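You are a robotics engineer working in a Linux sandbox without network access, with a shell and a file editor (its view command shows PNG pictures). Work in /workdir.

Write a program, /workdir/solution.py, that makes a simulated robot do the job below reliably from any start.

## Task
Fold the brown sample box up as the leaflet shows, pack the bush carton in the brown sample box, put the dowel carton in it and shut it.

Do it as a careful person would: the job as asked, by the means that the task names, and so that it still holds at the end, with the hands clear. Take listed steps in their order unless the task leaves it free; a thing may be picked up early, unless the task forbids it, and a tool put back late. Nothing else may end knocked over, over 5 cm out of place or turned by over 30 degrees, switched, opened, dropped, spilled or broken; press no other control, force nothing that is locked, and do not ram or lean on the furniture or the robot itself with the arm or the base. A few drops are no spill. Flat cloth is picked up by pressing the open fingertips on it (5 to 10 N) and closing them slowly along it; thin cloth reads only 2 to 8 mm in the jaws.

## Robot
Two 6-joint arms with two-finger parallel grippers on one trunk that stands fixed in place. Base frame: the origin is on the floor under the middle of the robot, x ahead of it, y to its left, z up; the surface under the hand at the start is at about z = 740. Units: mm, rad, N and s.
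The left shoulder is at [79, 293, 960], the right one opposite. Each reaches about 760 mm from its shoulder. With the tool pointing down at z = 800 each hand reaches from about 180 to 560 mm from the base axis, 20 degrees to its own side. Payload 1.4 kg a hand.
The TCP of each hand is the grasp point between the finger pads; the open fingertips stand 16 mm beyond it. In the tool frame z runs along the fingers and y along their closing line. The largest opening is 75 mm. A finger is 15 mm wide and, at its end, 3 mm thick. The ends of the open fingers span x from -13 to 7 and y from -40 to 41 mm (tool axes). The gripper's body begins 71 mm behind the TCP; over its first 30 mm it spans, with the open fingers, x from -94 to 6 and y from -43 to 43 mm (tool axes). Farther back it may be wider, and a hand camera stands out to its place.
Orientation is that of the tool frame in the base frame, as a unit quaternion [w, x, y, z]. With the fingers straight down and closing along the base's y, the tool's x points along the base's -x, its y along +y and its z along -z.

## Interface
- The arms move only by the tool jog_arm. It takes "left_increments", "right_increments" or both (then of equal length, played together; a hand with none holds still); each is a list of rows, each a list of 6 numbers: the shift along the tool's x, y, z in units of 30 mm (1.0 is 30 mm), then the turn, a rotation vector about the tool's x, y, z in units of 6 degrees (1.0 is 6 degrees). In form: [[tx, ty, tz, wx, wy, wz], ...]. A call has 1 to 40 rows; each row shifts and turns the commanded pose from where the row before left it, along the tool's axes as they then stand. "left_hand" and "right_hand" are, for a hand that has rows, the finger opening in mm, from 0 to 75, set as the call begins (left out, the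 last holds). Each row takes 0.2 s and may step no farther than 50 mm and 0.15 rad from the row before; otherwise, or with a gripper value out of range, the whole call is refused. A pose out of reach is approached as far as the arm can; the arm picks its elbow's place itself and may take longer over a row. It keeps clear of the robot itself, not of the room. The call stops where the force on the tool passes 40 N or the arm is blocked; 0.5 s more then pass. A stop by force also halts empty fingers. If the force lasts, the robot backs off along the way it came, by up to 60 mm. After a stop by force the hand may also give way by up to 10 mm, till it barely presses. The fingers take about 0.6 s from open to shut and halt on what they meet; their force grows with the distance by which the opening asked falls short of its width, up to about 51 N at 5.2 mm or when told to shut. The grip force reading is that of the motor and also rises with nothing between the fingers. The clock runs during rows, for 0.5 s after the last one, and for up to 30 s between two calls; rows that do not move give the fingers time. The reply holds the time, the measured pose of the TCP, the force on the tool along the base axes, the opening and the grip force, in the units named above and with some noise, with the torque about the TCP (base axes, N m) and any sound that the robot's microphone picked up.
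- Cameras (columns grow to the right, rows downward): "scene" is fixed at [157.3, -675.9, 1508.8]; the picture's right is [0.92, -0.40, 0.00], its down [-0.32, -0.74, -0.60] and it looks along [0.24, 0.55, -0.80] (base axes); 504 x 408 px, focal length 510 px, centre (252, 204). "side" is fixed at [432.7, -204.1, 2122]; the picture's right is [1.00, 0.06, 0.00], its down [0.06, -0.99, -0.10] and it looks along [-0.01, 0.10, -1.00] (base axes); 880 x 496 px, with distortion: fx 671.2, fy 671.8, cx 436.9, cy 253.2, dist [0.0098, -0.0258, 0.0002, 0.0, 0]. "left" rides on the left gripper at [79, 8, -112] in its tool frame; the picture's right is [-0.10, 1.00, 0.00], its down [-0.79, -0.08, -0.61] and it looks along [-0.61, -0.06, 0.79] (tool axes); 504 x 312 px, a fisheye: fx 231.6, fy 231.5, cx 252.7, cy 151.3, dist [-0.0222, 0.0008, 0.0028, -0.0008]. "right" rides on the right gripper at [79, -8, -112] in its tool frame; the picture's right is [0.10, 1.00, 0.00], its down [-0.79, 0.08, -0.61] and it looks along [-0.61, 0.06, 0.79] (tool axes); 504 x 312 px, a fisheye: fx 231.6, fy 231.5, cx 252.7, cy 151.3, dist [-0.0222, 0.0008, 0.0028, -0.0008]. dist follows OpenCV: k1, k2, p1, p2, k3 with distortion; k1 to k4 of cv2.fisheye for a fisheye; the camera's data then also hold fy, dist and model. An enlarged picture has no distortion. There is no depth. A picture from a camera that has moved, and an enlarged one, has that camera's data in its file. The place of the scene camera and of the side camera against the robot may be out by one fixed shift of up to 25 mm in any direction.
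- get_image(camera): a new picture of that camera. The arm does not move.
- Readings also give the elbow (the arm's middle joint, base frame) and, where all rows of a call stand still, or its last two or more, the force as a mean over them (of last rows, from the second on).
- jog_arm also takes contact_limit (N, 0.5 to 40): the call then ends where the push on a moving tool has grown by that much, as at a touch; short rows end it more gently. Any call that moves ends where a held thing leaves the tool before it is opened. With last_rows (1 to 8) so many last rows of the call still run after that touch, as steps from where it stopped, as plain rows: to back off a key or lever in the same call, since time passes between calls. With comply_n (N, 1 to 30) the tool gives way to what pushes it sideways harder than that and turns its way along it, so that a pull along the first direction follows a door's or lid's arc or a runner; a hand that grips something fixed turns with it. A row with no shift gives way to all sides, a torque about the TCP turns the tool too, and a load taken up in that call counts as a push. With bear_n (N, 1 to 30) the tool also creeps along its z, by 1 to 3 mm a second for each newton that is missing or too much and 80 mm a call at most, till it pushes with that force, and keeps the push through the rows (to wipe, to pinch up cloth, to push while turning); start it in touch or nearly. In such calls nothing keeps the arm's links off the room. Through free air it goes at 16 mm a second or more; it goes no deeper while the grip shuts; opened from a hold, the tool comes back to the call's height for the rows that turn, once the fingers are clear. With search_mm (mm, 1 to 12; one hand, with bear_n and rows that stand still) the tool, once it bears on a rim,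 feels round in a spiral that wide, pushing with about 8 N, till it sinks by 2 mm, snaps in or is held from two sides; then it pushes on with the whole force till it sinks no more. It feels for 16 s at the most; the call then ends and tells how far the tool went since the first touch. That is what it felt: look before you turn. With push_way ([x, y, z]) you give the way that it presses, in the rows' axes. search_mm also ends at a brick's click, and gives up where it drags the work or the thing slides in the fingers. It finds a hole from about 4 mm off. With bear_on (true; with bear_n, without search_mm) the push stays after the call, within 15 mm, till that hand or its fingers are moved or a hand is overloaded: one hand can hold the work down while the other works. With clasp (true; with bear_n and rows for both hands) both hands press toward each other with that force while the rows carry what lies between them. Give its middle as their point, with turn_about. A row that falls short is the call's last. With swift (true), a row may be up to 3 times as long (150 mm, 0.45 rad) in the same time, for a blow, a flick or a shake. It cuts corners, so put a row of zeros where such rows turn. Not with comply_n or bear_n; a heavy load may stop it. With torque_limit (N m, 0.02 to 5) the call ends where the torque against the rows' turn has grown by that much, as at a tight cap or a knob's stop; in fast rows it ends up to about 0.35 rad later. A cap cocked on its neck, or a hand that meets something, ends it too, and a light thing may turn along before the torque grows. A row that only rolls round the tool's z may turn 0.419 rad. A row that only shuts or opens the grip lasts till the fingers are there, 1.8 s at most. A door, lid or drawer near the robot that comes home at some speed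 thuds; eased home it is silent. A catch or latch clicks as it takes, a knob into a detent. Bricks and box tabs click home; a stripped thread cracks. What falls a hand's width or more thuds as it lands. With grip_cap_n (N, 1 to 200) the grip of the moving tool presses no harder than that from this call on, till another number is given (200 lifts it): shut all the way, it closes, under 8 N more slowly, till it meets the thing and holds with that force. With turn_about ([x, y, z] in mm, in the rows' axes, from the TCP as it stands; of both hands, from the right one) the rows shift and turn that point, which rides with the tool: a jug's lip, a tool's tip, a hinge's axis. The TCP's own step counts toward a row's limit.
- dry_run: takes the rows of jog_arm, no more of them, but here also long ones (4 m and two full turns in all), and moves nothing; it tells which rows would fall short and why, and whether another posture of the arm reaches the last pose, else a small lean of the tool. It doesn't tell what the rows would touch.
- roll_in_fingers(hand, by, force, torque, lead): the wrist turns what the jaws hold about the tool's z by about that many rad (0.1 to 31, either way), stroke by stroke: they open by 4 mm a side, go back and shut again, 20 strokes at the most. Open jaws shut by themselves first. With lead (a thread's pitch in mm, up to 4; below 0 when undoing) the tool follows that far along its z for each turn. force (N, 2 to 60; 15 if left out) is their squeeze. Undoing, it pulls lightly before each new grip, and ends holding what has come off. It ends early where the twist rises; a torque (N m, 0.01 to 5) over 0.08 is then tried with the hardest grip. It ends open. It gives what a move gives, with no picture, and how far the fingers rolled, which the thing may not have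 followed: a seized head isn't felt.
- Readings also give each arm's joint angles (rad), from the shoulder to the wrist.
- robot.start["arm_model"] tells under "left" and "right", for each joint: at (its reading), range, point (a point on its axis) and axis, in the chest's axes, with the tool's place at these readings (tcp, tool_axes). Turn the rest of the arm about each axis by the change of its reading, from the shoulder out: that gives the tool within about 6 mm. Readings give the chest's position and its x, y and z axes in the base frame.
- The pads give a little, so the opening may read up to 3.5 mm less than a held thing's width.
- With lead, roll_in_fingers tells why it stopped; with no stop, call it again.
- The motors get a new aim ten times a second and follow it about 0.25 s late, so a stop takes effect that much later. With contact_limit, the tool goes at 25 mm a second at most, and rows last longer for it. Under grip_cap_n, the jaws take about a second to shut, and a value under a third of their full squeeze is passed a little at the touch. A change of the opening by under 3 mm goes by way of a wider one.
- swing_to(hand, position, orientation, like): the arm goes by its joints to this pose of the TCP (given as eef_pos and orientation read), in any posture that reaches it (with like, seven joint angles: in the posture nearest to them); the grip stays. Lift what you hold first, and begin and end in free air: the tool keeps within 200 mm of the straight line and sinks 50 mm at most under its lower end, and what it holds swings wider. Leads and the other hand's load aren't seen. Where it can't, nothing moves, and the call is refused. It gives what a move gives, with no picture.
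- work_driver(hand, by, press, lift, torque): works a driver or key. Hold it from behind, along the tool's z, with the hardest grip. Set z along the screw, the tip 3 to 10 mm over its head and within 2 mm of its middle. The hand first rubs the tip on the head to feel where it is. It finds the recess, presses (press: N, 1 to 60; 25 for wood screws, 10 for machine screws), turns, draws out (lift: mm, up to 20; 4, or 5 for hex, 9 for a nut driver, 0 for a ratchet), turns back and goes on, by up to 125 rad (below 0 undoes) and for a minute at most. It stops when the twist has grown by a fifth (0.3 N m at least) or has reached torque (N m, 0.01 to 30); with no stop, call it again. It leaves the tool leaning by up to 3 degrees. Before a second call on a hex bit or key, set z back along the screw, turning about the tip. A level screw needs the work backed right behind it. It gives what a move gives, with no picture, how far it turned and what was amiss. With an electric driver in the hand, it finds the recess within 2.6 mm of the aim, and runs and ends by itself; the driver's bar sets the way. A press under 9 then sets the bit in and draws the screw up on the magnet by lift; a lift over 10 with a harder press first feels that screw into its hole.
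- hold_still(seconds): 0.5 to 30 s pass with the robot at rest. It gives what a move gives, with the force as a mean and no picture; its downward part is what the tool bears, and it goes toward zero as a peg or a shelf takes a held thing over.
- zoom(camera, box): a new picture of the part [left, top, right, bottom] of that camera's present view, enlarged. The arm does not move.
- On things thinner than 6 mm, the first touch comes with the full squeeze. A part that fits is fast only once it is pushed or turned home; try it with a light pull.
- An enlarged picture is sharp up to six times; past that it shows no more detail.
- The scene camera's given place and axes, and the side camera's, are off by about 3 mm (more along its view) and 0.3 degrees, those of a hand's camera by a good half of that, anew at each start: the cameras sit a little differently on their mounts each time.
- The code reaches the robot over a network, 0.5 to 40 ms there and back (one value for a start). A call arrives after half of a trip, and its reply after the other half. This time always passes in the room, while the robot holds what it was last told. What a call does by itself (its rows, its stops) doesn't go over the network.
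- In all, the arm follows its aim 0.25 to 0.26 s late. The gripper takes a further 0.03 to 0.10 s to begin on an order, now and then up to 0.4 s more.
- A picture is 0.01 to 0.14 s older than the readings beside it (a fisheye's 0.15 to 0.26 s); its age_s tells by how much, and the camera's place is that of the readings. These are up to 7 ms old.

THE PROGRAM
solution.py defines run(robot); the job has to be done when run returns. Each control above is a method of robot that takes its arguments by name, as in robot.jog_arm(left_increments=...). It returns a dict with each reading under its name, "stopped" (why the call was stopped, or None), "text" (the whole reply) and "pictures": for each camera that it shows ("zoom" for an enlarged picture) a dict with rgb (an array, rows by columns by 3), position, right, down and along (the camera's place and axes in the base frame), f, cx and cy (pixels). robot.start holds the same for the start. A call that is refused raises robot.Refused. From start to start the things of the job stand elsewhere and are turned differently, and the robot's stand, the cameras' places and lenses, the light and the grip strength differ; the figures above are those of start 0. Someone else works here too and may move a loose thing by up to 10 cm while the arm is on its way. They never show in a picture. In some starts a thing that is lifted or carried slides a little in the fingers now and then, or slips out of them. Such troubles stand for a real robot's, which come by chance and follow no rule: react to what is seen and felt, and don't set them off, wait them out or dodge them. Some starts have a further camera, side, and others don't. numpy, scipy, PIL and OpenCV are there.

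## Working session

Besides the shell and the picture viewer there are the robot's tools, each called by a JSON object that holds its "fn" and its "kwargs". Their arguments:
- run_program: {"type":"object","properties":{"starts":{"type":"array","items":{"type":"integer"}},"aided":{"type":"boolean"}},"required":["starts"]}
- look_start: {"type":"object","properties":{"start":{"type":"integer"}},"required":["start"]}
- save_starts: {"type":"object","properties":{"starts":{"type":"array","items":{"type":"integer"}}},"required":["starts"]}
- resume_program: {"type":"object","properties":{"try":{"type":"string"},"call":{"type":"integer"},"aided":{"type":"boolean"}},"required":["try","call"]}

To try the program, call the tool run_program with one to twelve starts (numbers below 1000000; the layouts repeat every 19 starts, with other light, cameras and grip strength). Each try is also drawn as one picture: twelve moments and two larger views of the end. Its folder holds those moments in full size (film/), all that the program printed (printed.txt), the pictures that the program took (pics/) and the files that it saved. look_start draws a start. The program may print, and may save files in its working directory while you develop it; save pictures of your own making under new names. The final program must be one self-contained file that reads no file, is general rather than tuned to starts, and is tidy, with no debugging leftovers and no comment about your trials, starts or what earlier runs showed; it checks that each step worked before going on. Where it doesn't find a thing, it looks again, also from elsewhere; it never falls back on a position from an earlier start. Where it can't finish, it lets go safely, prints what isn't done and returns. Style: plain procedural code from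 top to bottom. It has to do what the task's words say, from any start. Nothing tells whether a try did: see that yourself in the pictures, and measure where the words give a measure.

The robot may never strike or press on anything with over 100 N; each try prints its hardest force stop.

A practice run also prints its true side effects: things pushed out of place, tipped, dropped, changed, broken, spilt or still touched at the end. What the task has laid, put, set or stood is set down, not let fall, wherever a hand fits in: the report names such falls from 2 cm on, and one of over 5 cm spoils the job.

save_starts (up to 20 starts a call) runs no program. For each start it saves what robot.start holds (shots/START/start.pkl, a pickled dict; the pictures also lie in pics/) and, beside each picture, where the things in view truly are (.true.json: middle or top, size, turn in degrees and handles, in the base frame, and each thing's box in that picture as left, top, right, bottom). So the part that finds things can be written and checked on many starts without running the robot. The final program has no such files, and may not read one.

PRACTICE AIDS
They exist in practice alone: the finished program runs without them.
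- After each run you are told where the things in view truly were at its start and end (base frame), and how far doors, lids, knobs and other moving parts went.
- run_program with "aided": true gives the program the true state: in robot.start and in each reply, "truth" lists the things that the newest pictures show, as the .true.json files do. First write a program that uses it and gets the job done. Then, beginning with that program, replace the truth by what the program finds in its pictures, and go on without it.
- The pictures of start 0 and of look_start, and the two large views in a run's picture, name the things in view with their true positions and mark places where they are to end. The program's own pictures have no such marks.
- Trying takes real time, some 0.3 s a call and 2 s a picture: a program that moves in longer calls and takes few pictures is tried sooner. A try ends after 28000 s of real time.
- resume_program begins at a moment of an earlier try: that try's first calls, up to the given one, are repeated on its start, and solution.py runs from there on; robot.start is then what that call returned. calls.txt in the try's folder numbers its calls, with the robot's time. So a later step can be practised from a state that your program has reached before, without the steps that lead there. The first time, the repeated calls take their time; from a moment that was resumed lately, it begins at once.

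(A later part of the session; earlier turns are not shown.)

```bash
cd /workdir/dev/parts; cat a_base.py
```

```text
"""Fold the brown sample box, pack the bush carton and the dowel carton in it, and shut it.

Lengths are in mm, forces in N, hinge and tool angles in degrees, joint angles in rad.
The box frame lies on the table under the middle of the base: +y toward the lid, +x toward the robot.
The steps are written for a lid that points to the robot's right. If it points to the left, readings
and orders are mirrored (S.side = -1), so that the hands swap their parts.
"""
import re
from itertools import accumulate, product
from types import SimpleNamespace

import cv2
import numpy as np
from scipy.optimize import least_squares
from scipy.spatial.transform import Rotation

S = SimpleNamespace()
TABLE = 740
HANDS = ('left', 'right')
OTHER = {'left': 'right', 'right': 'left'}
JOINTS = [0, 1, 3, 4, 5, 6]
STIFFNESS = np.array([80, 80, 80, 10, 10, 10.0])
TIP = (0, 0, 16)
CAMERA = (84, 0, -118)
FULL_GRIP = 200

# Spread of an arm's errors: joint zeros, place of its foot, sag, place and turn of its camera.
ARM_SPREAD = np.r_[[.015] * 3, [.045] * 3, [15] * 3, .0003, .001, .001, [.005] * 3, [1.5] * 3, [.003] * 3]

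SIDES = ('near side', 'far side')
CARTONS = {'bush': (85, 48, 17), 'dowel': (75, 46, 17)}
SIDE = np.array([(91.5, -73.8), (146.8, -73.8), (146.8, 73.8), (91.5, 73.8)])
EAR = np.array([(94.6, 73.3), (144.8, 73.3), (144.8, 112.5), (135, 133.2), (94.6, 133.2)])
WING = np.array([(87, 138.2), (93.5, 139.8), (100.5, 143.3), (109, 150), (117, 158.3), (126, 172.5),
                 (134.2, 189.5), (134.2, 249.6), (87, 268.3)])


def whole(half):
    """The outline whose half at +x is given."""
    return np.r_[half, np.array(half)[::-1] * (-1, 1)]


# The blank. name: (panel it hangs on, point on the crease, direction of the crease, outline)
PANELS = {
    'base': (None, (0, 0), (1, 0), whole([(91.5, -76.5), (91.5, 76.5)])),
    'near side': ('base', (91.5, 0), (0, -1), SIDE),
    'far side': ('base', (-91.5, 0), (0, 1), SIDE[::-1] * (-1, 1)),
    'near front ear': ('near side', (0, -73.3), (-1, 0), EAR[::-1] * (1, -1)),
    'far front ear': ('far side', (0, -73.3), (-1, 0), -EAR),
    'near back ear': ('near side', (0, 73.3), (1, 0), EAR),
    'far back ear': ('far side', (0, 73.3), (1, 0), EAR[::-1] * (-1, 1)),
    'front': ('base', (0, -76.5), (-1, 0), whole([(92.8, -132.2), (92.8, -76.5)])),
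    'top': ('front', (0, -131.5), (-1, 0), whole([(88.7, -138.4), (88.7, -131.5)])),
    'inner': ('top', (0, -138.4), (-1, 0), whole([(33, -192.1), (34.7, -195), (65.8, -195), (67.5, -192.1),
                                                  (86, -192.1), (88.6, -138.4)])),
    'back': ('base', (0, 76.5), (1, 0), whole([(91.5, 76.5), (91.5, 132.2)])),
    'lid': ('back', (0, 131.7), (1, 0), whole([(87.7, 131.7), (87.7, 275)])),
    'near wing': ('lid', (87, 0), (0, -1), WING),
    'far wing': ('lid', (-87, 0), (0, 1), WING[::-1] * (-1, 1)),
    'flap': ('lid', (0, 274.8), (1, 0), whole([(82.3, 274.8), (70.3, 321.5)])),
}


# ---------------------------------------------------------------- geometry

def pose(R=np.eye(3), p=(0, 0, 0)):
    T = np.eye(4)
    T[:3, :3], T[:3, 3] = R, p
    return T


def rot(vector):
    return cv2.Rodrigues(np.asarray(vector, float))[0]


def spin(x=0, y=0, z=0):
    return rot(np.radians([x, y, z]))


def rotvec(R):
    v = np.array([R[2, 1] - R[1, 2], R[0, 2] - R[2, 0], R[1, 0] - R[0, 1]]) / 2
    sine = np.linalg.norm(v)
    return v * np.arctan2(sine, (R[0, 0] + R[1, 1] + R[2, 2] - 1) / 2) / max(sine, 1e-12)


def inv(T):
    return pose(T[:3, :3].T, -T[:3, :3].T @ T[:3, 3])


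def apply(T, points):
    return np.asarray(points, float) @ T[:3, :3].T + T[:3, 3]


def difference(A, B):
    """Shift and turn from pose A to pose B, in the axes of A."""
    D = inv(A) @ B
    return np.r_[D[:3, 3], rotvec(D[:3, :3])]


def between(A, B, t):
    d = difference(A, B) * t
    return A @ pose(rot(d[3:]), d[:3])


def raised(T, height):
    return pose(p=(0, 0, height)) @ T


def on_table(x, y, yaw):
    return pose(spin(z=yaw), (x, y, TABLE))


def place_of(T):
    return np.array([T[0, 3], T[1, 3], np.degrees(np.arctan2(T[1, 0], T[0, 0])) % 360])


def hinge(axis, point, degrees):
    R = rot(np.radians(degrees) * np.asarray(axis))
    return pose(R, point - R @ point)


def panel_frames(angles):
    frames = {None: np.eye(4)}
    for name, (parent, point, axis, _) in PANELS.items():
        frames[name] = frames[parent]
        if angles.get(name):
            frames[name] = frames[parent] @ hinge((*axis, 0), (*point, 1.5), angles[name])
    return frames


def facing(azimuth, pitch=0, roll=0):
    """Fingers down and the camera toward this azimuth; with pitch > 0 the fingertips lead that way."""
    return spin(z=azimuth) @ spin(y=-pitch) @ spin(x=roll) @ np.diag([1, -1, -1])


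def at(R, point, tip=TIP):
    """The tool pose that brings this point of the tool to that place."""
    return pose(R, point - R @ tip)


def push(T, force=(0, 0, 0), tip=TIP):
    """A waypoint: a tool pose, and the force (base axes) to exert at a point of the tool."""
    return T, np.r_[force, np.cross(T[:3, :3] @ tip, force) / 1000]


# ---------------------------------------------------------------- the arms

def real(hand):
    return hand if S.side > 0 else OTHER[hand]


def mirrored(T):
    M = np.diag([1, S.side, 1, 1])
    return M @ T @ M


def reading(hand, name):
    return S.reply[f'{real(hand)}_{name}']


def read_pose(hand):
    R = Rotation.from_quat(np.roll(reading(hand, 'orientation'), -1)).as_matrix()
    return mirrored(pose(R, reading(hand, 'eef_pos')))


def load_arms(side):
    S.side = side
    S.arm, S.error, S.command, S.goal, S.joints, S.bias, S.settled = ({} for _ in range(7))
    for hand in HANDS:
        model = S.start['arm_model'][real(hand)]
        chest = np.array(S.start['chest position'])
        points = (np.array(model['point'])[JOINTS] + chest) * (1, side, 1)
        axes = np.array(model['axis'])[JOINTS] * (side, 1, side)
        axes /= np.linalg.norm(axes, axis=1, keepdims=True)
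        twists = np.zeros((6, 4, 4))
        twists[:, :3, :3] = np.cross(np.eye(3), axes[:, None])
        twists[:, :3, 3] = np.cross(points, axes)
        u, _, vt = np.linalg.svd(np.array(model['tool_axes']).T)
        low, high = np.array(model['range'])[JOINTS].T
        S.arm[hand] = SimpleNamespace(at=np.array(model['at'])[JOINTS], low=low, high=high, points=points,
                                      axes=axes, twists=twists, tool=mirrored(pose(u @ vt, model['tcp'] + chest)))
        S.error[hand] = np.zeros(21)
        restart(hand)


def forward(hand, q):
    """Tool pose, points on the joint axes, and the axes, by the robot's own model."""
    arm = S.arm[hand]
    d = (q - arm.at)[:, None, None]
    steps = np.eye(4) + np.sin(d) * arm.twists + (1 - np.cos(d)) * (arm.twists @ arm.twists)
    F = np.array(list(accumulate(steps, np.matmul)))
    R = F[:, :3, :3]
    return F[-1] @ arm.tool, (R @ arm.points[..., None])[..., 0] + F[:, :3, 3], (R @ arm.axes[..., None])[..., 0]


def jacobian(T, points, axes):
    return np.c_[np.cross(axes, T[:3, 3] - points), axes].T


def inverse(hand, goal, q):
    arm = S.arm[hand]
    weight = np.array([1, 1, 1, 200, 200, 200])
    for _ in range(40):
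        T, points, axes = forward(hand, q)
        miss = weight * np.r_[goal[:3, 3] - T[:3, 3], rotvec(goal[:3, :3] @ T[:3, :3].T)]
        if np.linalg.norm(miss) < 0.05:
            break
        J = weight[:, None] * jacobian(T, points, axes)
        d = np.linalg.solve(J.T @ J + 25 * np.eye(6), J.T @ miss)
        q = q + d * min(1, 0.5 / abs(d).max())
        q[[2, 4]] = np.clip(q, arm.low, arm.high)[[2, 4]]
        q[5] = (q[5] + np.pi) % (2 * np.pi) - np.pi
    return q, np.linalg.norm(miss)


def gravity(hand, q):
    """The torque that the arm's own weight puts on each joint."""
    T, points, axes = forward(hand, q)
    centres = np.r_[(points[1:5] + points[2:]) / 2, [apply(T, (-40, 0, -90))]]
    weights = np.triu(np.ones((6, 5)), -1) * (1.47, 0.98, 0.47, 0.4, 0.55) * 9.81
    lever = weights @ centres - weights.sum(1, keepdims=True) * points
    return (lever[:, 0] * axes[:, 1] - lever[:, 1] * axes[:, 0]) / 1000


def true_pose(hand, q, error=None):
    """Where the tool really is at these joint readings."""
    e = S.error[hand] if error is None else error
    return pose(p=e[6:9]) @ forward(hand, q + e[:6] + e[9:15] * gravity(hand, q))[0]


def solve(hand, goal, q):
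    """Joint readings at which the tool really is at the goal, and by how much it falls short."""
    e, arm = S.error[hand], S.arm[hand]
    q, miss = inverse(hand, pose(p=-e[6:9]) @ goal, q + e[:6])
    q = q - e[:6] - e[9:15] * gravity(hand, q - e[:6])
    return q, miss + 200 * abs(q - np.clip(q, arm.low, arm.high)).sum()


def read_joints(hand):
    return inverse(hand, read_pose(hand), np.array(reading(hand, 'joint angles'))[JOINTS])[0]


def where(hand):
    return true_pose(hand, read_joints(hand))


def restart(hand):
    """Go on from the measured pose, as the robot does after a stop."""
    S.command[hand], S.joints[hand] = read_pose(hand), read_joints(hand)
    S.goal[hand], S.bias[hand], S.settled[hand] = push(where(hand)), np.zeros(6), 0


def settle(hand):
    """The robot's commanded pose is not told, but in free air the readings scatter round it."""
    S.settled[hand] += 1
    S.command[hand] = between(S.command[hand], read_pose(hand), max(1 / S.settled[hand], 0.15))


def give(hand, q, wrench):
    """How far beyond q the soft joints must be sent so that the tool exerts this wrench."""
    return jacobian(*forward(hand, q)).T @ (wrench / (1000, 1000, 1000, 1, 1, 1)) / STIFFNESS


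def trim(hand, share=1.0):
    """Add what the joints still lack to the orders that follow."""
    S.bias[hand] = S.bias[hand] + share * (S.joints[hand] - read_joints(hand))


def pieces(A, B, step, turn):
    d = difference(A, B)
    return int(np.ceil(max(1, np.linalg.norm(d[:3]) / step, np.degrees(np.linalg.norm(d[3:])) / turn)))


def waypoints(path):
    return [w if isinstance(w, tuple) else push(w) for w in (path if isinstance(path, list) else [path])]


def refined(hand, path, step, turn):
    (A, a), rows = S.goal[hand], []
    for B, b in waypoints(path):
        n = max(pieces(A, B, step, turn), int(np.ceil(np.linalg.norm((b - a)[:3]) / 2)))
        rows += [(between(A, B, t), a + (b - a) * t) for t in np.arange(1, n + 1) / n]
        A, a = B, b
    return rows


def plan_rows(ways, slack):
    """For each row: its waypoint's number, and each hand's increments, command and joints."""
    rows, command, joints = [], dict(S.command), dict(S.joints)
    for k, goals in enumerate(zip(*ways.values())):
        aims = {}
        for hand, (T, wrench) in zip(ways, goals):
            joints[hand], miss = solve(hand, T, joints[hand])
            if miss > slack:
                raise RuntimeError(f'the {real(hand)} hand cannot reach its goal')
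            q = joints[hand] + give(hand, joints[hand], wrench) + S.bias[hand]
            aims[hand] = forward(hand, np.clip(q, S.arm[hand].low + 0.01, S.arm[hand].high - 0.01))[0]
        for left in range(max(pieces(command[hand], aims[hand], 48, 8.4) for hand in ways), 0, -1):
            row = {}
            for hand in ways:
                T = between(command[hand], aims[hand], 1 / left)
                d = difference(mirrored(command[hand]), mirrored(T))
                row[hand] = (np.r_[d[:3] / 30, np.degrees(d[3:]) / 6].tolist(), T, joints[hand])
                command[hand] = T
            rows.append((k, row))
    return rows


def play(ways, options, slack):
    """Send the rows. Where the robot stops, return the waypoint's number and the reason."""
    rows = plan_rows(ways, slack)
    for first in range(0, len(rows), 40):
        part = rows[first:first + 40]
        orders = {f'{real(hand)}_increments': [row[hand][0] for _, row in part] for hand in ways}
        S.reply = S.robot.jog_arm(**orders, **options)
        k, row = part[-1]
        for hand in ways:
            (_, S.command[hand], S.joints[hand]), S.goal[hand] = row[hand], ways[hand][k]
        if S.reply['stopped']:
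            number = re.search(r'row (\d+)', S.reply['stopped'])
            return part[min(int(number[1]), len(part)) - 1 if number else -1][0], S.reply['stopped']
        if 'out of reach' in S.reply['text']:
            return k, 'a row fell short'
    return None


def take_stop(reason):
    """After a stop both arms go on from where they are. Card that slides in the fingers stops them harmlessly."""
    bias = dict(S.bias)
    for hand in HANDS:
        restart(hand)
    if 'left the tool' not in reason:
        raise RuntimeError(reason)
    S.bias = bias


def move(paths, grip=None, cap=None, step=25, turn=7, still=0, slack=12):
    """Move each hand through its waypoints; the fingers begin to move as the call begins."""
    ways = {hand: refined(hand, path, step, turn) for hand, path in paths.items()}
    options = {f'{real(hand)}_hand': float(np.clip(w, 0, 75)) for hand, w in (grip or {}).items()}
    if cap:
        options['grip_cap_n'] = cap
    for _ in range(4):
        n = max(map(len, ways.values())) + still
        ways = {hand: way + way[-1:] * (n - len(way)) for hand, way in ways.items()}
        stop = play(ways, options, slack)
        if not stop:
            return
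        ways = {hand: ways[hand][stop[0]:] if hand in ways else [S.goal[hand]] for hand in HANDS}
        still = 0
        take_stop(stop[1])
    raise RuntimeError(stop[1])


def fingers(hand, width, cap=None):
    """Open or shut the fingers with the arms at rest."""
    orders = {f'{real(hand)}_increments': [[0] * 6], f'{real(hand)}_hand': float(np.clip(width, 0, 75))}
    S.reply = S.robot.jog_arm(**orders, **({'grip_cap_n': cap} if cap else {}))
    if S.reply['stopped']:
        goals = dict(S.goal)
        take_stop(S.reply['stopped'])
        move(goals)


def wait(seconds):
    S.reply = S.robot.hold_still(seconds=seconds)


def off_shoulder(hand, T):
    """The pose, shifted outward as far as the camera needs to swing past the arm's own shoulder."""
    outward = (apply(T, CAMERA) - S.arm[hand].points[0]) * (1, 1, 0)
    return pose(p=outward * max(0, 115 / np.linalg.norm(outward) - 1)) @ T


def travel(goals, grip=None, still=0):
    """Through free air by the joints, never under the straight line's height, with the grip cap lifted."""
    paths = {}
    for hand, goal in goals.items():
        q0, z0 = S.joints[hand], S.goal[hand][0][2, 3]
        q1, miss = solve(hand, goal, solve(hand, goal, q0)[0])
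        if miss > 1:
            q1 = solve(hand, goal, solve(hand, goal, S.arm[hand].at)[0])[0]
        n = int(np.ceil(abs(q1 - q0).max() / 0.12))
        poses = [(true_pose(hand, q0 + (q1 - q0) * k / n), z0 + (goal[2, 3] - z0) * k / n) for k in range(1, n)]
        paths[hand] = [off_shoulder(hand, raised(T, max(0, z - T[2, 3]))) for T, z in poses] + [goal]
    move(paths, grip, FULL_GRIP if grip else None, step=45, turn=8.2, still=still)
    for hand in goals:
        settle(hand)


def homeward(hand, point):
    """The azimuth from this point to the hand's shoulder."""
    d = S.arm[hand].points[0] - point
    return np.degrees(np.arctan2(d[1], d[0]))


def span(hand, point):
    return np.linalg.norm((S.arm[hand].points[0] - point)[:2])


def leaning(hand, point, lean, twist=0):
    """Fingertips on this point, the hand leaning toward its shoulder."""
    return at(facing(homeward(hand, point), -lean) @ spin(z=-twist), point)


def spheres(hand, q):
    """Centres and radii of spheres round the gripper's body, its camera and the arm."""
    T, points, _ = forward(hand, q)
    body = [(x, y, -86, 16) for x in (-79, -56, -32, -9) for y in (-28, 0, 28)]
    body += [(-45, 0, z, 32) for z in (-125, -145, -165)] + [(*CAMERA, 22)]
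    body = np.array(body + [(x, 0, -123, 10) for x in range(0, 70, 15)], float)
    links = np.r_[np.linspace(points[4], points[3], 4), np.linspace(points[3], points[2], 9)]
    return np.r_[apply(T, body[:, :3]), links], np.r_[body[:, 3], [42] * 4, [34] * 9]


def margin(hand, path, alone=False):
    """About how many mm there are to spare on these waypoints: to joint limits, robot, table and other hand."""
    arm, q, spare = S.arm[hand], S.joints[hand], []
    others, their_radii = spheres(OTHER[hand], S.joints[OTHER[hand]])
    for T, wrench in waypoints(path):
        q, miss = solve(hand, T, solve(hand, T, q)[0])
        if miss > 1:
            return -100 - miss
        sent = q + give(hand, q, wrench)
        centres, radii = spheres(hand, sent)
        beside_trunk = abs(centres[:, 2] - 830) < 40 + radii
        spare += [200 * min(*(np.minimum(q, sent) - arm.low), *(arm.high - np.maximum(q, sent))) - 10,
                  np.min((centres[:, 0] - radii)[beside_trunk], initial=999) - 190]
        centres, radii = spheres(hand, q)
        spare.append((centres[:, 2] - radii).min() - TABLE + 5)
        if not alone:
            spare.append((np.linalg.norm(centres[:, None] - others, axis=2) - radii[:, None] - their_radii).min() - 28)
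    return min(spare)


def choose(hand, path, options, enough=8, alone=False):
    """The first of the options whose path(*option) has enough margin, else the best; and that margin."""
    tried = []
    for option in options:
        tried.append((margin(hand, path(*option), alone), option))
        if tried[-1][0] >= enough:
            break
    return max(tried, key=lambda t: t[0])[::-1]
```

```bash
cd /workdir/dev/parts; cat b_vision.py
```

```text
# ---------------------------------------------------------------- seeing

def snap(hand):
    """A picture of the hand's camera. tint is 0 for grey and 0.5 for card; each carton's paint is 1 in its own map.
    card is 1 on card, -1 on the table, and 0 on what may hide the box: dark things and the cartons."""
    lens = S.robot.get_image(camera=real(hand))['pictures'][real(hand)]
    rgb = cv2.GaussianBlur(lens['rgb'].astype('f4'), (0, 0), 0.7) + 6
    hues, light = np.log(rgb) @ np.float32([[1, -0.6], [0, 1], [-1, -0.4]]), rgb.mean(-1)
    tint, yellow = cv2.split(hues - S.grey.setdefault(real(hand), np.median(hues[light > np.median(light)], 0)))
    bright = light > 0.5 * np.percentile(light, 85)
    paint = {'bush': -tint / 0.8, 'dowel': np.minimum(yellow / 0.28, tint)}
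    card = ((abs(tint - 0.52) < 0.27) & (yellow < 0.08)).astype('f4') - (bright & (abs(tint + 0.05) < 0.25))
    for image in paint.values():
        for contour in cv2.findContours(np.uint8(image > 0.6), cv2.RETR_EXTERNAL, cv2.CHAIN_APPROX_SIMPLE)[0]:
            hull = cv2.convexHull(contour)
            if 200 < cv2.contourArea(hull) < 20000:
                cv2.polylines(cv2.fillConvexPoly(card, hull, 0), [hull], True, 0, 5)
    u, _, vt = np.linalg.svd(np.array([lens['right'], lens['down'], lens['along']]).T)
    mount = inv(read_pose(hand)) @ np.diag([1, S.side, 1, 1]) @ pose(u @ vt, lens['position'])
    return SimpleNamespace(hand=hand, lens=lens, tint=tint, card=card, paint=paint, mount=mount,
                           joints=read_joints(hand))


def eye(view, error=None):
    e = S.error[view.hand] if error is None else error
    return true_pose(view.hand, view.joints, e) @ view.mount @ pose(rot(e[18:]), e[15:18])


def pixels(view, points):
    """Where points, given in the camera's frame, lie in its fisheye picture."""
    lens = view.lens
    r = np.hypot(points[..., 0], points[..., 1]) + 1e-9
    t = np.arctan2(r, points[..., 2])
    scale = t * np.polyval([*lens['dist'][::-1], 1], np.minimum(t * t, 2.5)) / r
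    return points[..., :2] * scale[..., None] * (lens['f'], lens['fy']) + (lens['cx'] - 0.5, lens['cy'] - 0.5)


def sample(image, places):
    return cv2.remap(image, places.astype('f4'), None, cv2.INTER_LINEAR)


def onto_table(camera, points):
    """Where the rays from the camera through these points meet the table."""
    c = camera[:3, 3]
    return c[:2] + (points[..., :2] - c[:2]) * (c[2] - TABLE) / np.maximum(c[2] - points[..., 2:], 5)


def plan_view(view, image, centre, size, cell):
    """The picture as it falls on a square of the table; rows run along y."""
    ticks = (np.arange(size) - size // 2) * cell
    x, y = np.meshgrid(centre[0] + ticks, centre[1] + ticks)
    return sample(image, pixels(view, apply(inv(eye(view)), np.stack([x, y, np.full(x.shape, TABLE)], -1))))


def rim(name):
    """Points along a panel's outline, in the middle of the card, and the outward direction at each."""
    points, outward = [], []
    outline = PANELS[name][3]
    for a, b in zip(outline, np.roll(outline, -1, 0)):
        n = int(np.ceil(np.linalg.norm(b - a) / 5))
        points += [(*p, 1.5) for p in np.linspace(a, b, n, endpoint=False)]
        outward += [(0, 0, 0)] + [np.r_[b[1] - a[1], a[0] - b[0], 0] / np.linalg.norm(b - a)] * (n - 1)
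    return np.array(points), np.array(outward)


RIMS = {name: rim(name) for name in PANELS}


def silhouette(project, angles, shape):
    """The box drawn with a function that takes points of the box frame to pixels."""
    mask = np.zeros(shape, 'f4')
    frames = panel_frames(angles)
    for name, (points, _) in RIMS.items():
        for face in project(apply(frames[name], points + [[(0, 0, -1.5)], [(0, 0, 1.5)]])):
            cv2.fillPoly(mask, [np.round(np.clip(face, -2000, 2000) * 8).astype('i4')], 1, shift=3)
    return mask


def drawn(view, M, angles):
    """The silhouette in the picture, M being the box's pose in the camera's frame."""
    return silhouette(lambda p: pixels(view, apply(M, p)), angles, view.card.shape)


def agreement(view, M, angles):
    """The share of the box's silhouette that is card in the picture, less the share that is not,
    and less the card that juts out of it."""
    mask = np.uint8(drawn(view, M, angles))
    card = cv2.morphologyEx(np.uint8(view.card > 0.5), cv2.MORPH_OPEN, np.ones((3, 3)))
    patches = cv2.connectedComponents(card | mask)[1]
    jutting = np.isin(patches, np.unique(patches[mask > 0])) & (card > cv2.dilate(mask, np.ones((7, 7))))
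    inside = view.card[mask > 0]
    return (inside.sum() - 1.5 * jutting.sum()) / (abs(inside).sum() + 200)


def search(view, place, angles, shift, turns):
    """The best match of the box's silhouette within this shift and these turns of a place."""
    cell, half, reach = 5, 75, int(shift / 5)
    seen = plan_view(view, view.card, place, 2 * (half + reach) + 1, cell)
    camera, found = eye(view), []
    for turn in turns:
        box = on_table(place[0], place[1], place[2] + turn)
        mask = silhouette(lambda p: (onto_table(camera, apply(box, p)) - place[:2]) / cell + half, angles,
                          (2 * half + 1,) * 2)
        scores = cv2.matchTemplate(seen, 2 * mask - cv2.dilate(mask, np.ones((11, 11))), cv2.TM_CCORR)
        _, score, _, spot = cv2.minMaxLoc(scores)
        found.append((score, *(place[:2] + (np.array(spot) - reach) * cell), place[2] + turn))
    return np.array(max(found)[1:])


def find_edges(view, M, angles, reach):
    """For each panel: points of its outline, where the picture shows them, and the edge's normal there."""
    mask, frames, edges = drawn(view, M, angles), panel_frames(angles), {}
    steps = np.arange(-reach - 3, reach + 3.01, 0.5)
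    for name, (points, outward) in RIMS.items():
        def place(p):
            return pixels(view, apply(M @ frames[name], p))
        middle = place(points)
        normal = (place(points + np.cross(outward, (0, 0, 1))) - middle)[:, ::-1] * (1, -1)
        normal *= np.sign(((place(points + outward) - middle) * normal).sum(1, keepdims=True))
        normal /= np.linalg.norm(normal, axis=1, keepdims=True) + 1e-9
        face = np.sign(((place(points + (0, 0, 1)) - middle) * normal).sum(1, keepdims=True))
        points = points + face * (0, 0, 1.5)
        line = place(points)[:, None] + normal[:, None] * steps[:, None]
        tint, card, model = (sample(image, line) for image in (view.tint, view.card, mask))
        drop = (tint[:, 3:-9] - tint[:, 9:-3]) * ((card[:, :-12] > 0.5) & (card[:, 12:] < -0.5))
        weight = (drop * np.exp(-(steps[6:-6] / reach) ** 2 / 2))
        weight = drop ** 2 * (abs(np.arange(drop.shape[1]) - weight.argmax(1)[:, None]) <= 2)
        offset = weight @ steps[6:-6] / (weight.sum(1) + 1e-9)
        free = (model[:, (steps >= 2) & (steps <= 5)].max(1) < 0.5) & outward.any(1)
        good = free & (drop.max(1) > 0.2) & (abs(offset) < reach - 0.5)
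        if good.any():
            edges[name] = points[good], (place(points) + normal * offset[:, None])[good], normal[good]
    return edges


def fit_edges(view, model, spread, reaches):
    """Fit the unknowns of model(x) -> (box in the camera's frame, angles) to the edges in the picture."""
    x = np.zeros(len(spread))
    for reach in reaches:
        edges = find_edges(view, *model(x * spread), reach)

        def misses(x):
            M, angles = model(x * spread)
            frames = panel_frames(angles)
            return np.concatenate([((pixels(view, apply(M @ frames[name], p)) - seen) * normal).sum(1)
                                   for name, (p, seen, normal) in edges.items()] + [x])
        fit = least_squares(misses, x, loss='soft_l1', f_scale=reach / 8, max_nfev=8)
        x = fit.x
    count = (abs(fit.fun[:-len(x)]) < 1).sum()
    covariance = np.linalg.inv(fit.jac.T @ fit.jac + np.eye(len(x))) * np.outer(spread, spread)
    return x * spread, covariance, count


def sighting(view, place):
    """The camera's pose in the flat blank's frame, its weights, and the number of edge points that fit."""
    rough = inv(on_table(*place)) @ eye(view)

    def model(x):
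        return inv(rough @ pose(rot(x[3:]), x[:3])), {}
    x, covariance, count = fit_edges(view, model, np.array([25, 25, 25, 0.07, 0.07, 0.07]), (16, 10, 6, 3, 3))
    covariance += np.diag([0.4] * 3 + [0.002] * 3) ** 2
    return inv(model(x)[0]), np.linalg.cholesky(np.linalg.inv(covariance)).T, count


def calibrate(sets):
    """Fit both arms' errors to sets of sightings, each set with the blank in one place. Returns the last place."""
    middle = {hand: solve(hand, pose(facing(180), (350, y, 800)), S.joints[hand])[0]
              for hand, y in zip(HANDS, (200, -200))}

    def unpack(x):
        return (dict(zip(HANDS, x[:42].reshape(2, 21) * ARM_SPREAD)),
                x[42:].reshape(-1, 3) * (10, 10, 2) + [place for place, _ in sets])

    def misses(x):
        errors, places = unpack(x)
        parts = [x[:42], x[42:] / 5]
        for hand, q in middle.items():
            parts.append((true_pose(hand, q, errors[hand]) - forward(hand, q)[0])[:3, 3] / (4, 6, 3))
        for place, (_, sightings) in zip(places, sets):
            parts += [weights @ difference(on_table(*place) @ camera, eye(view, errors[view.hand]))
                      for view, camera, weights in sightings]
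        return np.concatenate(parts)
    fit = least_squares(misses, np.zeros(42 + 3 * len(sets)), max_nfev=10)
    fit = least_squares(misses, fit.x, loss='soft_l1', f_scale=2, max_nfev=6)
    S.error, places = unpack(fit.x)
    for hand in HANDS:
        S.goal[hand] = push(true_pose(hand, S.joints[hand]))
    return places[-1]


def measure_box(view, angles, unsure, shift, turns):
    """Fit the box's place and hinge angles to a picture, beginning with these angles. Also gives the agreement."""
    place, camera, expected, angles = search(view, S.place, angles, shift, turns), eye(view), angles, dict(angles)
    M = inv(camera) @ on_table(*place)
    for name in unsure:
        def score(a):
            return (drawn(view, M, {**angles, name: a}) * view.card).sum() - 3 * abs(a - expected[name])
        angles[name] = max([angles[name], *range(0, 112, 6)], key=score)
    names = [name for name in PANELS if angles[name] or name in unsure]
    spread = np.r_[[0.4] * 3, [0.003] * 3, 15, 15, 4, [8 if name in unsure else 1.5 for name in names]]

    def model(x):
        return (inv(camera @ pose(rot(x[3:6]), x[:3])) @ on_table(*place + x[6:9]),
                {**angles, **{name: angles[name] + d for name, d in zip(names, x[9:])}})
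    x, _, count = fit_edges(view, model, spread, (10, 6, 3))
    return agreement(view, *model(x)) if count >= 40 else 0, place + x[6:9], model(x)[1]


def look(hand, *unsure):
    """Find the box from where the hand is. The angles of the panels named may be far from what is expected.
    A picture that does not fit at once is taken again, since the arm may not have been at rest."""
    near, wide = (25, (0, -3, 3)), (130, range(-36, 37, 4))
    fits = [measure_box(snap(hand), S.angles, unsure, *near)]
    if fits[0][0] < 0.88:
        wait(0.5)
        view = snap(hand)
        fits = [measure_box(view, S.angles, unsure, *scope) for scope in (near, wide)]
    if unsure and max(fit[0] for fit in fits) < 0.88:
        fits += [measure_box(view, {**S.angles, **dict(zip(unsure, guess))}, unsure, 130, range(-12, 13, 4))
                 for guess in product((0, 30, 60, 90), repeat=min(2, len(unsure)))]
    score, place, angles = max(fits, key=lambda fit: fit[0])
    if score > 0.82:
        S.place = place
        S.angles.update({name: angles[name] for name in unsure})
    return score > 0.82


def find_carton(view, name, centre, radius, misfit):
    """The carton's place on the table within this radius of a point, or None. misfit is an angle of view."""
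    cell, camera = radius / 120, eye(view)
    paint = plan_view(view, view.paint[name], centre, 241, cell)
    blobs = [cv2.morphologyEx(np.uint8(paint > level), cv2.MORPH_CLOSE, np.ones((5, 5))) for level in (0.36, 0.18)]
    corners = (np.indices((2, 2, 2)).reshape(3, -1).T - (0.5, 0.5, 0)) * CARTONS[name]
    turns = np.linspace(0, 2 * np.pi, 36, endpoint=False)
    directions = np.array([np.cos(turns), np.sin(turns)])
    found = []
    for contour in [c for blob in blobs for c in cv2.findContours(blob, cv2.RETR_EXTERNAL, cv2.CHAIN_APPROX_NONE)[0]]:
        if 800 < cv2.contourArea(cv2.convexHull(contour)) * cell ** 2 < 12000:
            points = (contour[:, 0] - 120) * cell + centre[:2]
            extent = (points @ directions).max(0) + cell / 3

            def misses(place):
                return (onto_table(camera, apply(on_table(*place), corners)) @ directions).max(0) - extent
            for yaw in (0, 60, 120):
                fit = least_squares(misses, (*points.mean(0), yaw), loss='soft_l1', max_nfev=15)
                distance = np.linalg.norm((*fit.x[:2], TABLE) - camera[:3, 3])
                if fit.x[0] > 220:
                    found.append(((fit.fun.std() + abs(fit.fun.mean()) / 2) / distance, *fit.x))
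    return np.array(min(found)[1:]) if found and min(found)[0] < misfit else None
```

```bash
cd /workdir/dev/parts; cat c_setup.py
```

```text
# ---------------------------------------------------------------- getting ready

# Views of the whole table, the left hand's mirrored for the right: x, y, z, turn, pitch, roll.
SURVEY = ((290, 200, 990, 0, 0, 0), (290, 200, 990, 0, -30, 0), (350, 170, 900, 45, -10, 20))
SURVEY_MORE = ((330, 330, 990, 0, -15, -10), (300, 150, 980, -30, 15, 0), (380, 200, 960, 25, -20, 0))
# Views of the blank at its first station, for both hands alike: x, z, turn, pitch, roll.
CLOSE_VIEWS = ((300, 880, 0, -5, 0), (310, 830, 50, -15, 0), (350, 815, 45, 10, -22), (370, 810, 0, -35, 0),
               (350, 815, -50, 10, 22), (310, 830, -45, -15, -10))
# Places of the box (x, y, yaw) that keep the work within reach and clear of the robot and the leaflet.
FAR_SIDE_STATION = (335, -35, 180)
NEAR_SIDE_STATION = (392, -25, 175)
FRONT_STATION = (362, -25, 177)
NEAR_WING_STATION = (392, -25, 178)
LID_STATION = (372, -8, 177)
PARKING_Y = 250


def rest(*hands):
    """Out of the other hand's way."""
    travel({hand: pose(facing(180), (280, 330, 930) if hand == 'left' else (280, -380, 990)) for hand in hands})


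def retreat():
    """Let go of the box and draw both hands back, the higher one first. A carton stays in the fingers."""
    for hand in sorted(HANDS, key=lambda hand: -read_pose(hand)[2, 3]):
        for drawn_back in (50, 0):
            restart(hand)
            T, aside = S.goal[hand][0], pose(p=(0, 30 if hand == 'left' else -30, 0))
            try:
                if T[2, 3] > TABLE + 150:
                    move({hand: aside @ T}, slack=100)
                    break
                if reading(hand, 'width') > 1.2 and not holding(hand):
                    fingers(hand, max(reading(hand, 'width'), 60), FULL_GRIP)
                T = T @ pose(p=(0, 0, -drawn_back))
                move({hand: [T, raised(T, 30), aside @ raised(T, 110 - drawn_back)]}, slack=100)
                break
            except RuntimeError as trouble:
                print(f'could not draw back: {trouble}')
                restart(hand)


def attempt(action, *arguments):
    """Do something; if the robot stops or cannot reach, draw back and return False."""
    try:
        outcome = action(*arguments)
        return outcome is None or bool(outcome)
    except (RuntimeError, ValueError, S.robot.Refused) as trouble:
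        print(f'{action.__name__}: {trouble}')
        retreat()
        return False


def survey(x, y, z, turn, pitch, roll):
    z = max(z, 1000) if S.angles['back'] > 10 else z
    travel({hand: pose(facing(180 - s * turn, pitch, s * roll), (x, s * y, z)) for hand, s in zip(HANDS, (1, -1))},
           {hand: 75 for hand in HANDS}, still=1)
    return [snap(hand) for hand in HANDS]


def sightings(views, place):
    found = [(view, *sighting(view, search(view, place, {}, 70, (0, -6, 6)))) for view in views]
    return [(view, camera, weights) for view, camera, weights, count in found
            if count > 70 and agreement(view, inv(camera), {}) > 0.8]


def find_blank():
    """Find the flat blank, choose the hands' parts, and calibrate the arms on it for a first time."""
    for view_pose in SURVEY + SURVEY_MORE:
        found = []
        for view in survey(*view_pose):
            for yaw in (0, 180):
                place = search(view, np.array([400, 0, yaw]), {}, 450, range(-90, 90, 5))
                found.append((sighting(view, place)[2], *place))
        count, x, y, yaw = max(found)
        if count > 150:
            break
    else:
        return False
    if np.cos(np.radians(yaw)) > 0:
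        load_arms(-1)
        y, yaw = -y, 180 - yaw
    place = np.array([x, y, yaw % 360])
    views = [view for view_pose in SURVEY for view in survey(*view_pose)]
    S.sets = [(place, sightings(views, place))]
    S.place = calibrate(S.sets)
    S.cartons = {name: seen_from_afar(views, name) for name in CARTONS}
    return True


def seen_from_afar(views, name):
    for misfit in (0.015, 0.05):
        for view in views:
            place = find_carton(view, name, np.array([450, 100 * S.side]), 420, misfit)
            if place is not None:
                return place
    return None


def seek_carton(name):
    """Look for a carton all over the table."""
    for view_pose in SURVEY + SURVEY_MORE:
        place = seen_from_afar(survey(*view_pose), name)
        if place is not None:
            S.cartons[name] = place
            return
    raise RuntimeError(f'the {name} carton is not to be seen')


def over_carton(place, way, height):
    azimuth, pitch = way
    return on_table(*place) @ at(facing(azimuth, pitch), (0, 0, height))


def way_to_carry(hand, places, pitches):
    """How to hold a carton so that the hand reaches all of these places, and the margin."""
    return choose(hand, lambda *way: [over_carton(place, way, z) for place in places for z in (3, 80)],
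                  [(azimuth, pitch) for pitch in pitches for azimuth in (0, 180)], 3, alone=True)


def way_to_press(hand, points, force, ways=None):
    """The lean and twist with which the fingertips can press on all of these points, and the margin."""
    def path(*way):
        poses = [leaning(hand, p, *way) for p in points]
        return [waypoint for T in poses for waypoint in (push(T, (0, 0, -force)), raised(T, 65))]
    return choose(hand, path, ways or product((15, 0, 30, -15, 40, 50, 60), (0, 75, -75)), alone=True)


def see_carton(hand, name, hover):
    """Look at the carton from this pose; if it is not there, look all over. True if it lay where expected."""
    expected, second = S.cartons[name], hover @ pose(spin(y=12), (-20, 0, -50))
    for T, misfit in ((hover, 0.015), (second if margin(hand, second, alone=True) > 0 else raised(hover, 15), 0.04)):
        travel({hand: T}, {hand: 75}, still=1)
        place = find_carton(snap(hand), name, expected, 170, misfit)
        if place is not None:
            break
    else:
        seek_carton(name)
        return False
    place[2] += 180 * round((expected[2] - place[2]) / 180)
    S.cartons[name] = place
    return np.linalg.norm((place - expected)[:2]) < 25 and abs((place - expected)[2]) < 20


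def slide(goals, ways, force, steps):
    """Press closed fingertips on things and slide them; goals(t) gives each hand's point for t from 0 to 1."""
    def tips(t):
        return {hand: leaning(hand, point, *ways[hand]) for hand, point in goals(t).items()}
    down = np.array([0, 0, -force])
    travel({hand: raised(T, 55) for hand, T in tips(0).items()}, {hand: 0 for hand in ways})
    move({hand: [raised(T, 6), push(T, down)] for hand, T in tips(0).items()}, step=12)
    landing = {hand: apply(where(hand), TIP) - point for hand, point in goals(0).items()}
    for times in (np.arange(1, steps + 1) / steps, (1, 1), (1, 1)):
        left = {hand: (point + landing[hand] - apply(where(hand), TIP)) * (1, 1, 0) for hand, point in goals(1).items()}
        if max(map(np.linalg.norm, left.values())) < 4:
            break
        move({hand: [push(tips(t)[hand], down + 0.4 * force * d / max(np.linalg.norm(d), 6)) for t in times]
              for hand, d in left.items()}, step=50)
    move({hand: [push(T, down / 3), raised(T, 15), raised(T, 70)] for hand, T in tips(1).items()})


def slide_carton(hand, name, shift):
    p, shift = np.r_[S.cartons[name][:2], TABLE + 16], np.r_[shift, 0]
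    way, spare = way_to_press(hand, [p, p + shift], 5)
    if spare < -5:
        seek_carton(name)
        raise RuntimeError(f'the {name} carton is out of reach')
    if see_carton(hand, name, raised(leaning(hand, p, *way), 60)):
        p[:2] = S.cartons[name][:2]
        slide(lambda t: {hand: p + t * shift}, {hand: way}, 5, int(np.linalg.norm(shift) / 14) + 2)
        S.cartons[name][:2] += shift[:2]


def bring_in_reach(hand, name):
    """Slide a carton toward the hand's shoulder, or outward if it lies too near the robot."""
    p = S.cartons[name][:2]
    inward = (S.arm[hand].points[0][:2] - p) * max(0.05, 1 - 420 / span(hand, (*p, 0)))
    slide_carton(hand, name, inward if p[0] > 300 else (340 - p[0], 0))


def holding(hand):
    """Whether a carton that was taken up is still in the fingers."""
    if S.held[hand] and abs(reading(hand, 'width') - CARTONS[S.held[hand]][1] + 1) > 4:
        S.held[hand] = None
    return bool(S.held[hand])


def pick(hand, name, way, floor=0):
    """Take the carton up from where it lies. False if it had moved or is not in the fingers.
    If something kept a finger from getting down beside it, it is slid along for the next try."""
    if not see_carton(hand, name, over_carton(S.cartons[name], way, 75)):
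        return False
    place, width = S.cartons[name], CARTONS[name][1]
    room = 16 if floor else 30
    move({hand: [over_carton(place, way, 65), over_carton(place, way, 30),
                 push(over_carton(place, way, floor + 2), (0, 0, -2))]}, {hand: width + room}, step=18)
    z = apply(where(hand), TIP)[2] - TABLE
    move({hand: over_carton(place, way, min(z, floor + 6) + 3)}, {hand: width - 9}, step=2, still=3)
    S.held[hand], S.taken = name, (way, floor)
    if holding(hand):
        move({hand: over_carton(place, way, 85 if floor else 30)}, step=12)
    if not holding(hand):
        move({hand: over_carton(place, way, 85)}, {hand: width + room})
        if z > 7 and not floor:
            along = on_table(*place)[:2, 0]
            slide_carton(hand, name, along * np.copysign(60, along @ ((400, PARKING_Y) - place[:2])))
    return holding(hand)


def set_down(hand, name, place, way, floor=0):
    """Lower the held carton until it bears on what is under it, and let go."""
    low = over_carton(place, way, floor + 4)
    move({hand: [raised(low, 10), push(low, (0, 0, -2))]}, step=12)
    if apply(where(hand), TIP)[2] > TABLE + floor + 17:
        raise RuntimeError(f'the {name} carton does not go down')
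    move({hand: raised(low, 1)}, {hand: CARTONS[name][1] + 14}, still=1)
    S.held[hand], S.cartons[name] = None, np.array(place, float)
    move({hand: raised(low, 85)})


def parked(place):
    """Clear of the blank at all of its stations, and in the left hand's easy reach."""
    half = 43 * abs(np.sin(np.radians(place[2]))) + 24 * abs(np.cos(np.radians(place[2])))
    return place[1] - half > max(PARKING_Y, blank_top()) - 32 and place[0] > 280 and span('left', (*place[:2], 0)) < 450


def blank_top():
    """A carton at this y or beyond is clear of the blank as it now lies."""
    corners = np.concatenate([outline for *_, outline in PANELS.values()])
    return apply(on_table(*S.place), np.c_[corners, np.zeros(len(corners))])[:, 1].max() + 55


def move_carton(name):
    """One step toward the parking place. A carton on the right is first put where the left hand gets at it."""
    place, other = S.cartons[name], S.cartons['dowel' if name == 'bush' else 'bush']
    hand = 'left' if place[1] > -60 else 'right'
    slots = [(x, max(PARKING_Y, blank_top()), 0) for x in range(325, 490, 10)] if hand == 'left' else [(285, -15, 90)]
    slot = max(slots, key=lambda slot: min(np.linalg.norm(slot[:2] - other[:2]), 110))
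    options = [(way_to_carry(hand, (place, goal), (0, -12, 12)), goal) for goal in (slot, np.add(slot, (0, 0, 180)))]
    (way, spare), slot = max(options, key=lambda option: (min(option[0][1], 3), -abs(option[0][0][1])))
    rest(OTHER[hand])
    if spare < 0:
        bring_in_reach(hand, name)
    elif holding(hand) or pick(hand, name, way):
        travel({hand: over_carton(slot, way, 45)})
        if holding(hand):
            set_down(hand, name, slot, way)
        else:
            seek_carton(name)


def park_cartons():
    """Bring both cartons out of the blank's way, to where the left hand can pack them later."""
    for _ in range(14):
        for name in CARTONS:
            if S.cartons[name] is None and not attempt(seek_carton, name):
                return False
        waiting = [name for name, place in S.cartons.items() if not parked(place)]
        if not waiting:
            return True
        attempt(move_carton, min(waiting, key=lambda name: S.cartons[name][0]))
    return False


def drag(station):
    """Slide the blank toward a station with both hands, aiming beyond it since the fingertips creep on the card.
    Where one hand cannot get at it, the other brings it nearer first."""
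    beyond = np.clip(0.3 * (station - S.place), (-15, -25, -4), (15, 25, 4))
    start, goal = on_table(*S.place), on_table(*station + beyond)

    def best(hand, spots, end):
        options = [(*way_to_press(hand, [apply(box, spot) for box in (start, end)], 8), spot) for spot in spots]
        return max(options, key=lambda option: (min(option[1], 3), -max(abs(option[0][0]), 30)))
    plans = {'left': best('left', [(0, -115, 2), (0, -165, 2), (-55, -115, 2)], goal),
             'right': best('right', [(0, 230, 2), (0, 180, 2), (-55, 180, 2)], goal)}
    for hand, (way, spare, _) in plans.items():
        if spare < 0 or way[0] > 40:
            goal = on_table(station[0] + 20, station[1] - (80 if hand == 'left' else -10), S.place[2])
            plans = {OTHER[hand]: best(OTHER[hand], [(0, 50, 2), (0, 0, 2), (0, 100, 2)], goal)}
            rest(hand)
            break

    def goals(t):
        box = on_table(*S.place + t * (place_of(goal) - S.place))
        return {hand: apply(box, spot) for hand, (_, _, spot) in plans.items()}
    longest = max(np.linalg.norm(goals(1)[hand] - goals(0)[hand]) for hand in plans)
    slide(goals, {hand: plan[0] for hand, plan in plans.items()}, 8, int(longest / 13) + 2)
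    S.place = place_of(goal)


def glance(hand, T, unsure):
    travel({hand: T}, None if holding(hand) else {hand: 75}, still=1)
    return look(hand, *unsure)


def overlook(*unsure):
    """Find the box from high above, with one hand or the other."""
    for hand, y, pitch in (('right', -70, -5), ('left', 120, -5), ('right', -200, -20), ('left', 30, -20)):
        rest(OTHER[hand])
        p = (np.clip(S.place[0] - 50, 270, 380), y, 1000 if S.angles['back'] > 10 else 950)
        if attempt(glance, hand, pose(facing(homeward(hand, p), pitch), p), unsure):
            return
    raise RuntimeError('the box is not to be seen')


def find_box(hand, T, *unsure):
    """Look at the box from this pose; where that fails, from high above."""
    if not attempt(glance, hand, T, unsure):
        overlook(*unsure)
        rest(OTHER[hand])


def crease_frame(name):
    """On a crease, with x across it toward the panel's edge and z up."""
    parent, point, (ax, ay), _ = PANELS[name]
    frame = pose(spin(z=np.degrees(np.arctan2(ax, -ay))), (*point, 0))
    return on_table(*S.place) @ panel_frames(S.angles)[parent] @ frame


def inner_tip(way, opening):
    lean, _, camera = way
    return np.array([5 if lean > 0 else -8 if lean < 0 else 0, -camera * opening / 2, 16])


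def astride(crease, way, roll, opening, x, z, press=0, share=1, shove=0):
    """Fingers closing across a crease and rolled inward, the inner tip at (x, z); share is its part of the press.
    A way is the tool's lean toward its camera, its place along the crease, and the side its camera is on."""
    lean, along, camera = way
    tip = inner_tip(way, opening)
    T = crease @ at(spin(y=-roll) @ facing(90 * camera, -lean), (x, along, z), tip)
    return push(T, crease[:3, :3] @ (-shove, 0, -press), tip * (1, share, 1))


def carry(station, sides):
    """Pinch one of these standing sides and slide the box to a station. False if the fingers missed the side."""
    shift = on_table(*station) @ inv(on_table(*S.place))

    def pinch(name, way, z, moved=np.eye(4)):
        tilt = 90 - S.angles[name]
        return astride(moved @ crease_frame(name), way, -min(tilt, 10), 0, 28 * np.tan(np.radians(tilt)), z)

    def path(*option):
        return [pinch(*option, z, moved) for moved in (np.eye(4), shift) for z in (30, 90)]
    options = [(name, (lean, along, camera)) for lean in (0, 15, -15, 30, -30) for name in sides
               for along, camera in ((-25, 1), (-25, -1), (25, 1), (25, -1))]
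    plans = {hand: choose(hand, path, options, alone=True) for hand in ('right', 'left')}
    hand = max(plans, key=lambda hand: min(plans[hand][1], 5))
    option = plans[hand][0]
    rest(OTHER[hand])
    travel({hand: pinch(*option, 90)[0]}, {hand: 52})
    move({hand: pinch(*option, 30)}, step=18)
    fingers(hand, 0, 20)
    pinched = reading(hand, 'width') > 0.8
    if pinched:
        move({hand: pinch(*option, 30, shift)}, step=10, turn=2.5, still=1)
        S.place = np.array(station, float)
    fingers(hand, 45 if pinched else 0, FULL_GRIP)
    move({hand: raised(S.goal[hand][0], 60)})
    return pinched


def near_station(station, shift, turn):
    return np.linalg.norm((S.place - station)[:2]) < shift and abs(S.place[2] - station[2]) < turn


def bring_to(station, shift=12, turn=3):
    """Carry the box by a side that stands within easy reach; failing that, drag it while its front lies flat."""
    moved = True
    for _ in range(5):
        if near_station(station, shift, turn):
            return True
        sides = [name for name in SIDES if S.angles[name] > 60 and crease_frame(name)[0, 3] < 505]
        moved = attempt(carry, station, sides) if sides and moved or S.angles['inner'] else attempt(drag, station)
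        attempt(overlook, *(() if moved else SIDES))
    return near_station(station, shift, turn)


def lay_out_blank():
    """Slide the blank in front of the robot, and calibrate the arms on it from close by."""
    if not (attempt(overlook) and bring_to(FAR_SIDE_STATION, 18, 5)):
        return False
    views = []
    for x, z, turn, pitch, roll in CLOSE_VIEWS:
        places = {'left': (x, 100, z), 'right': (x, -215, z)}
        travel({hand: pose(facing(homeward(hand, p) + turn, pitch, roll), p) for hand, p in places.items()},
               {hand: 75 for hand in HANDS}, still=1)
        views += [snap(hand) for hand in HANDS]
    found = sightings(views, S.place)
    if min(sum(view.hand == hand for view, *_ in found) for hand in HANDS) < 3:
        return False
    S.place = calibrate(S.sets + [(S.place, found)])
    return True
```

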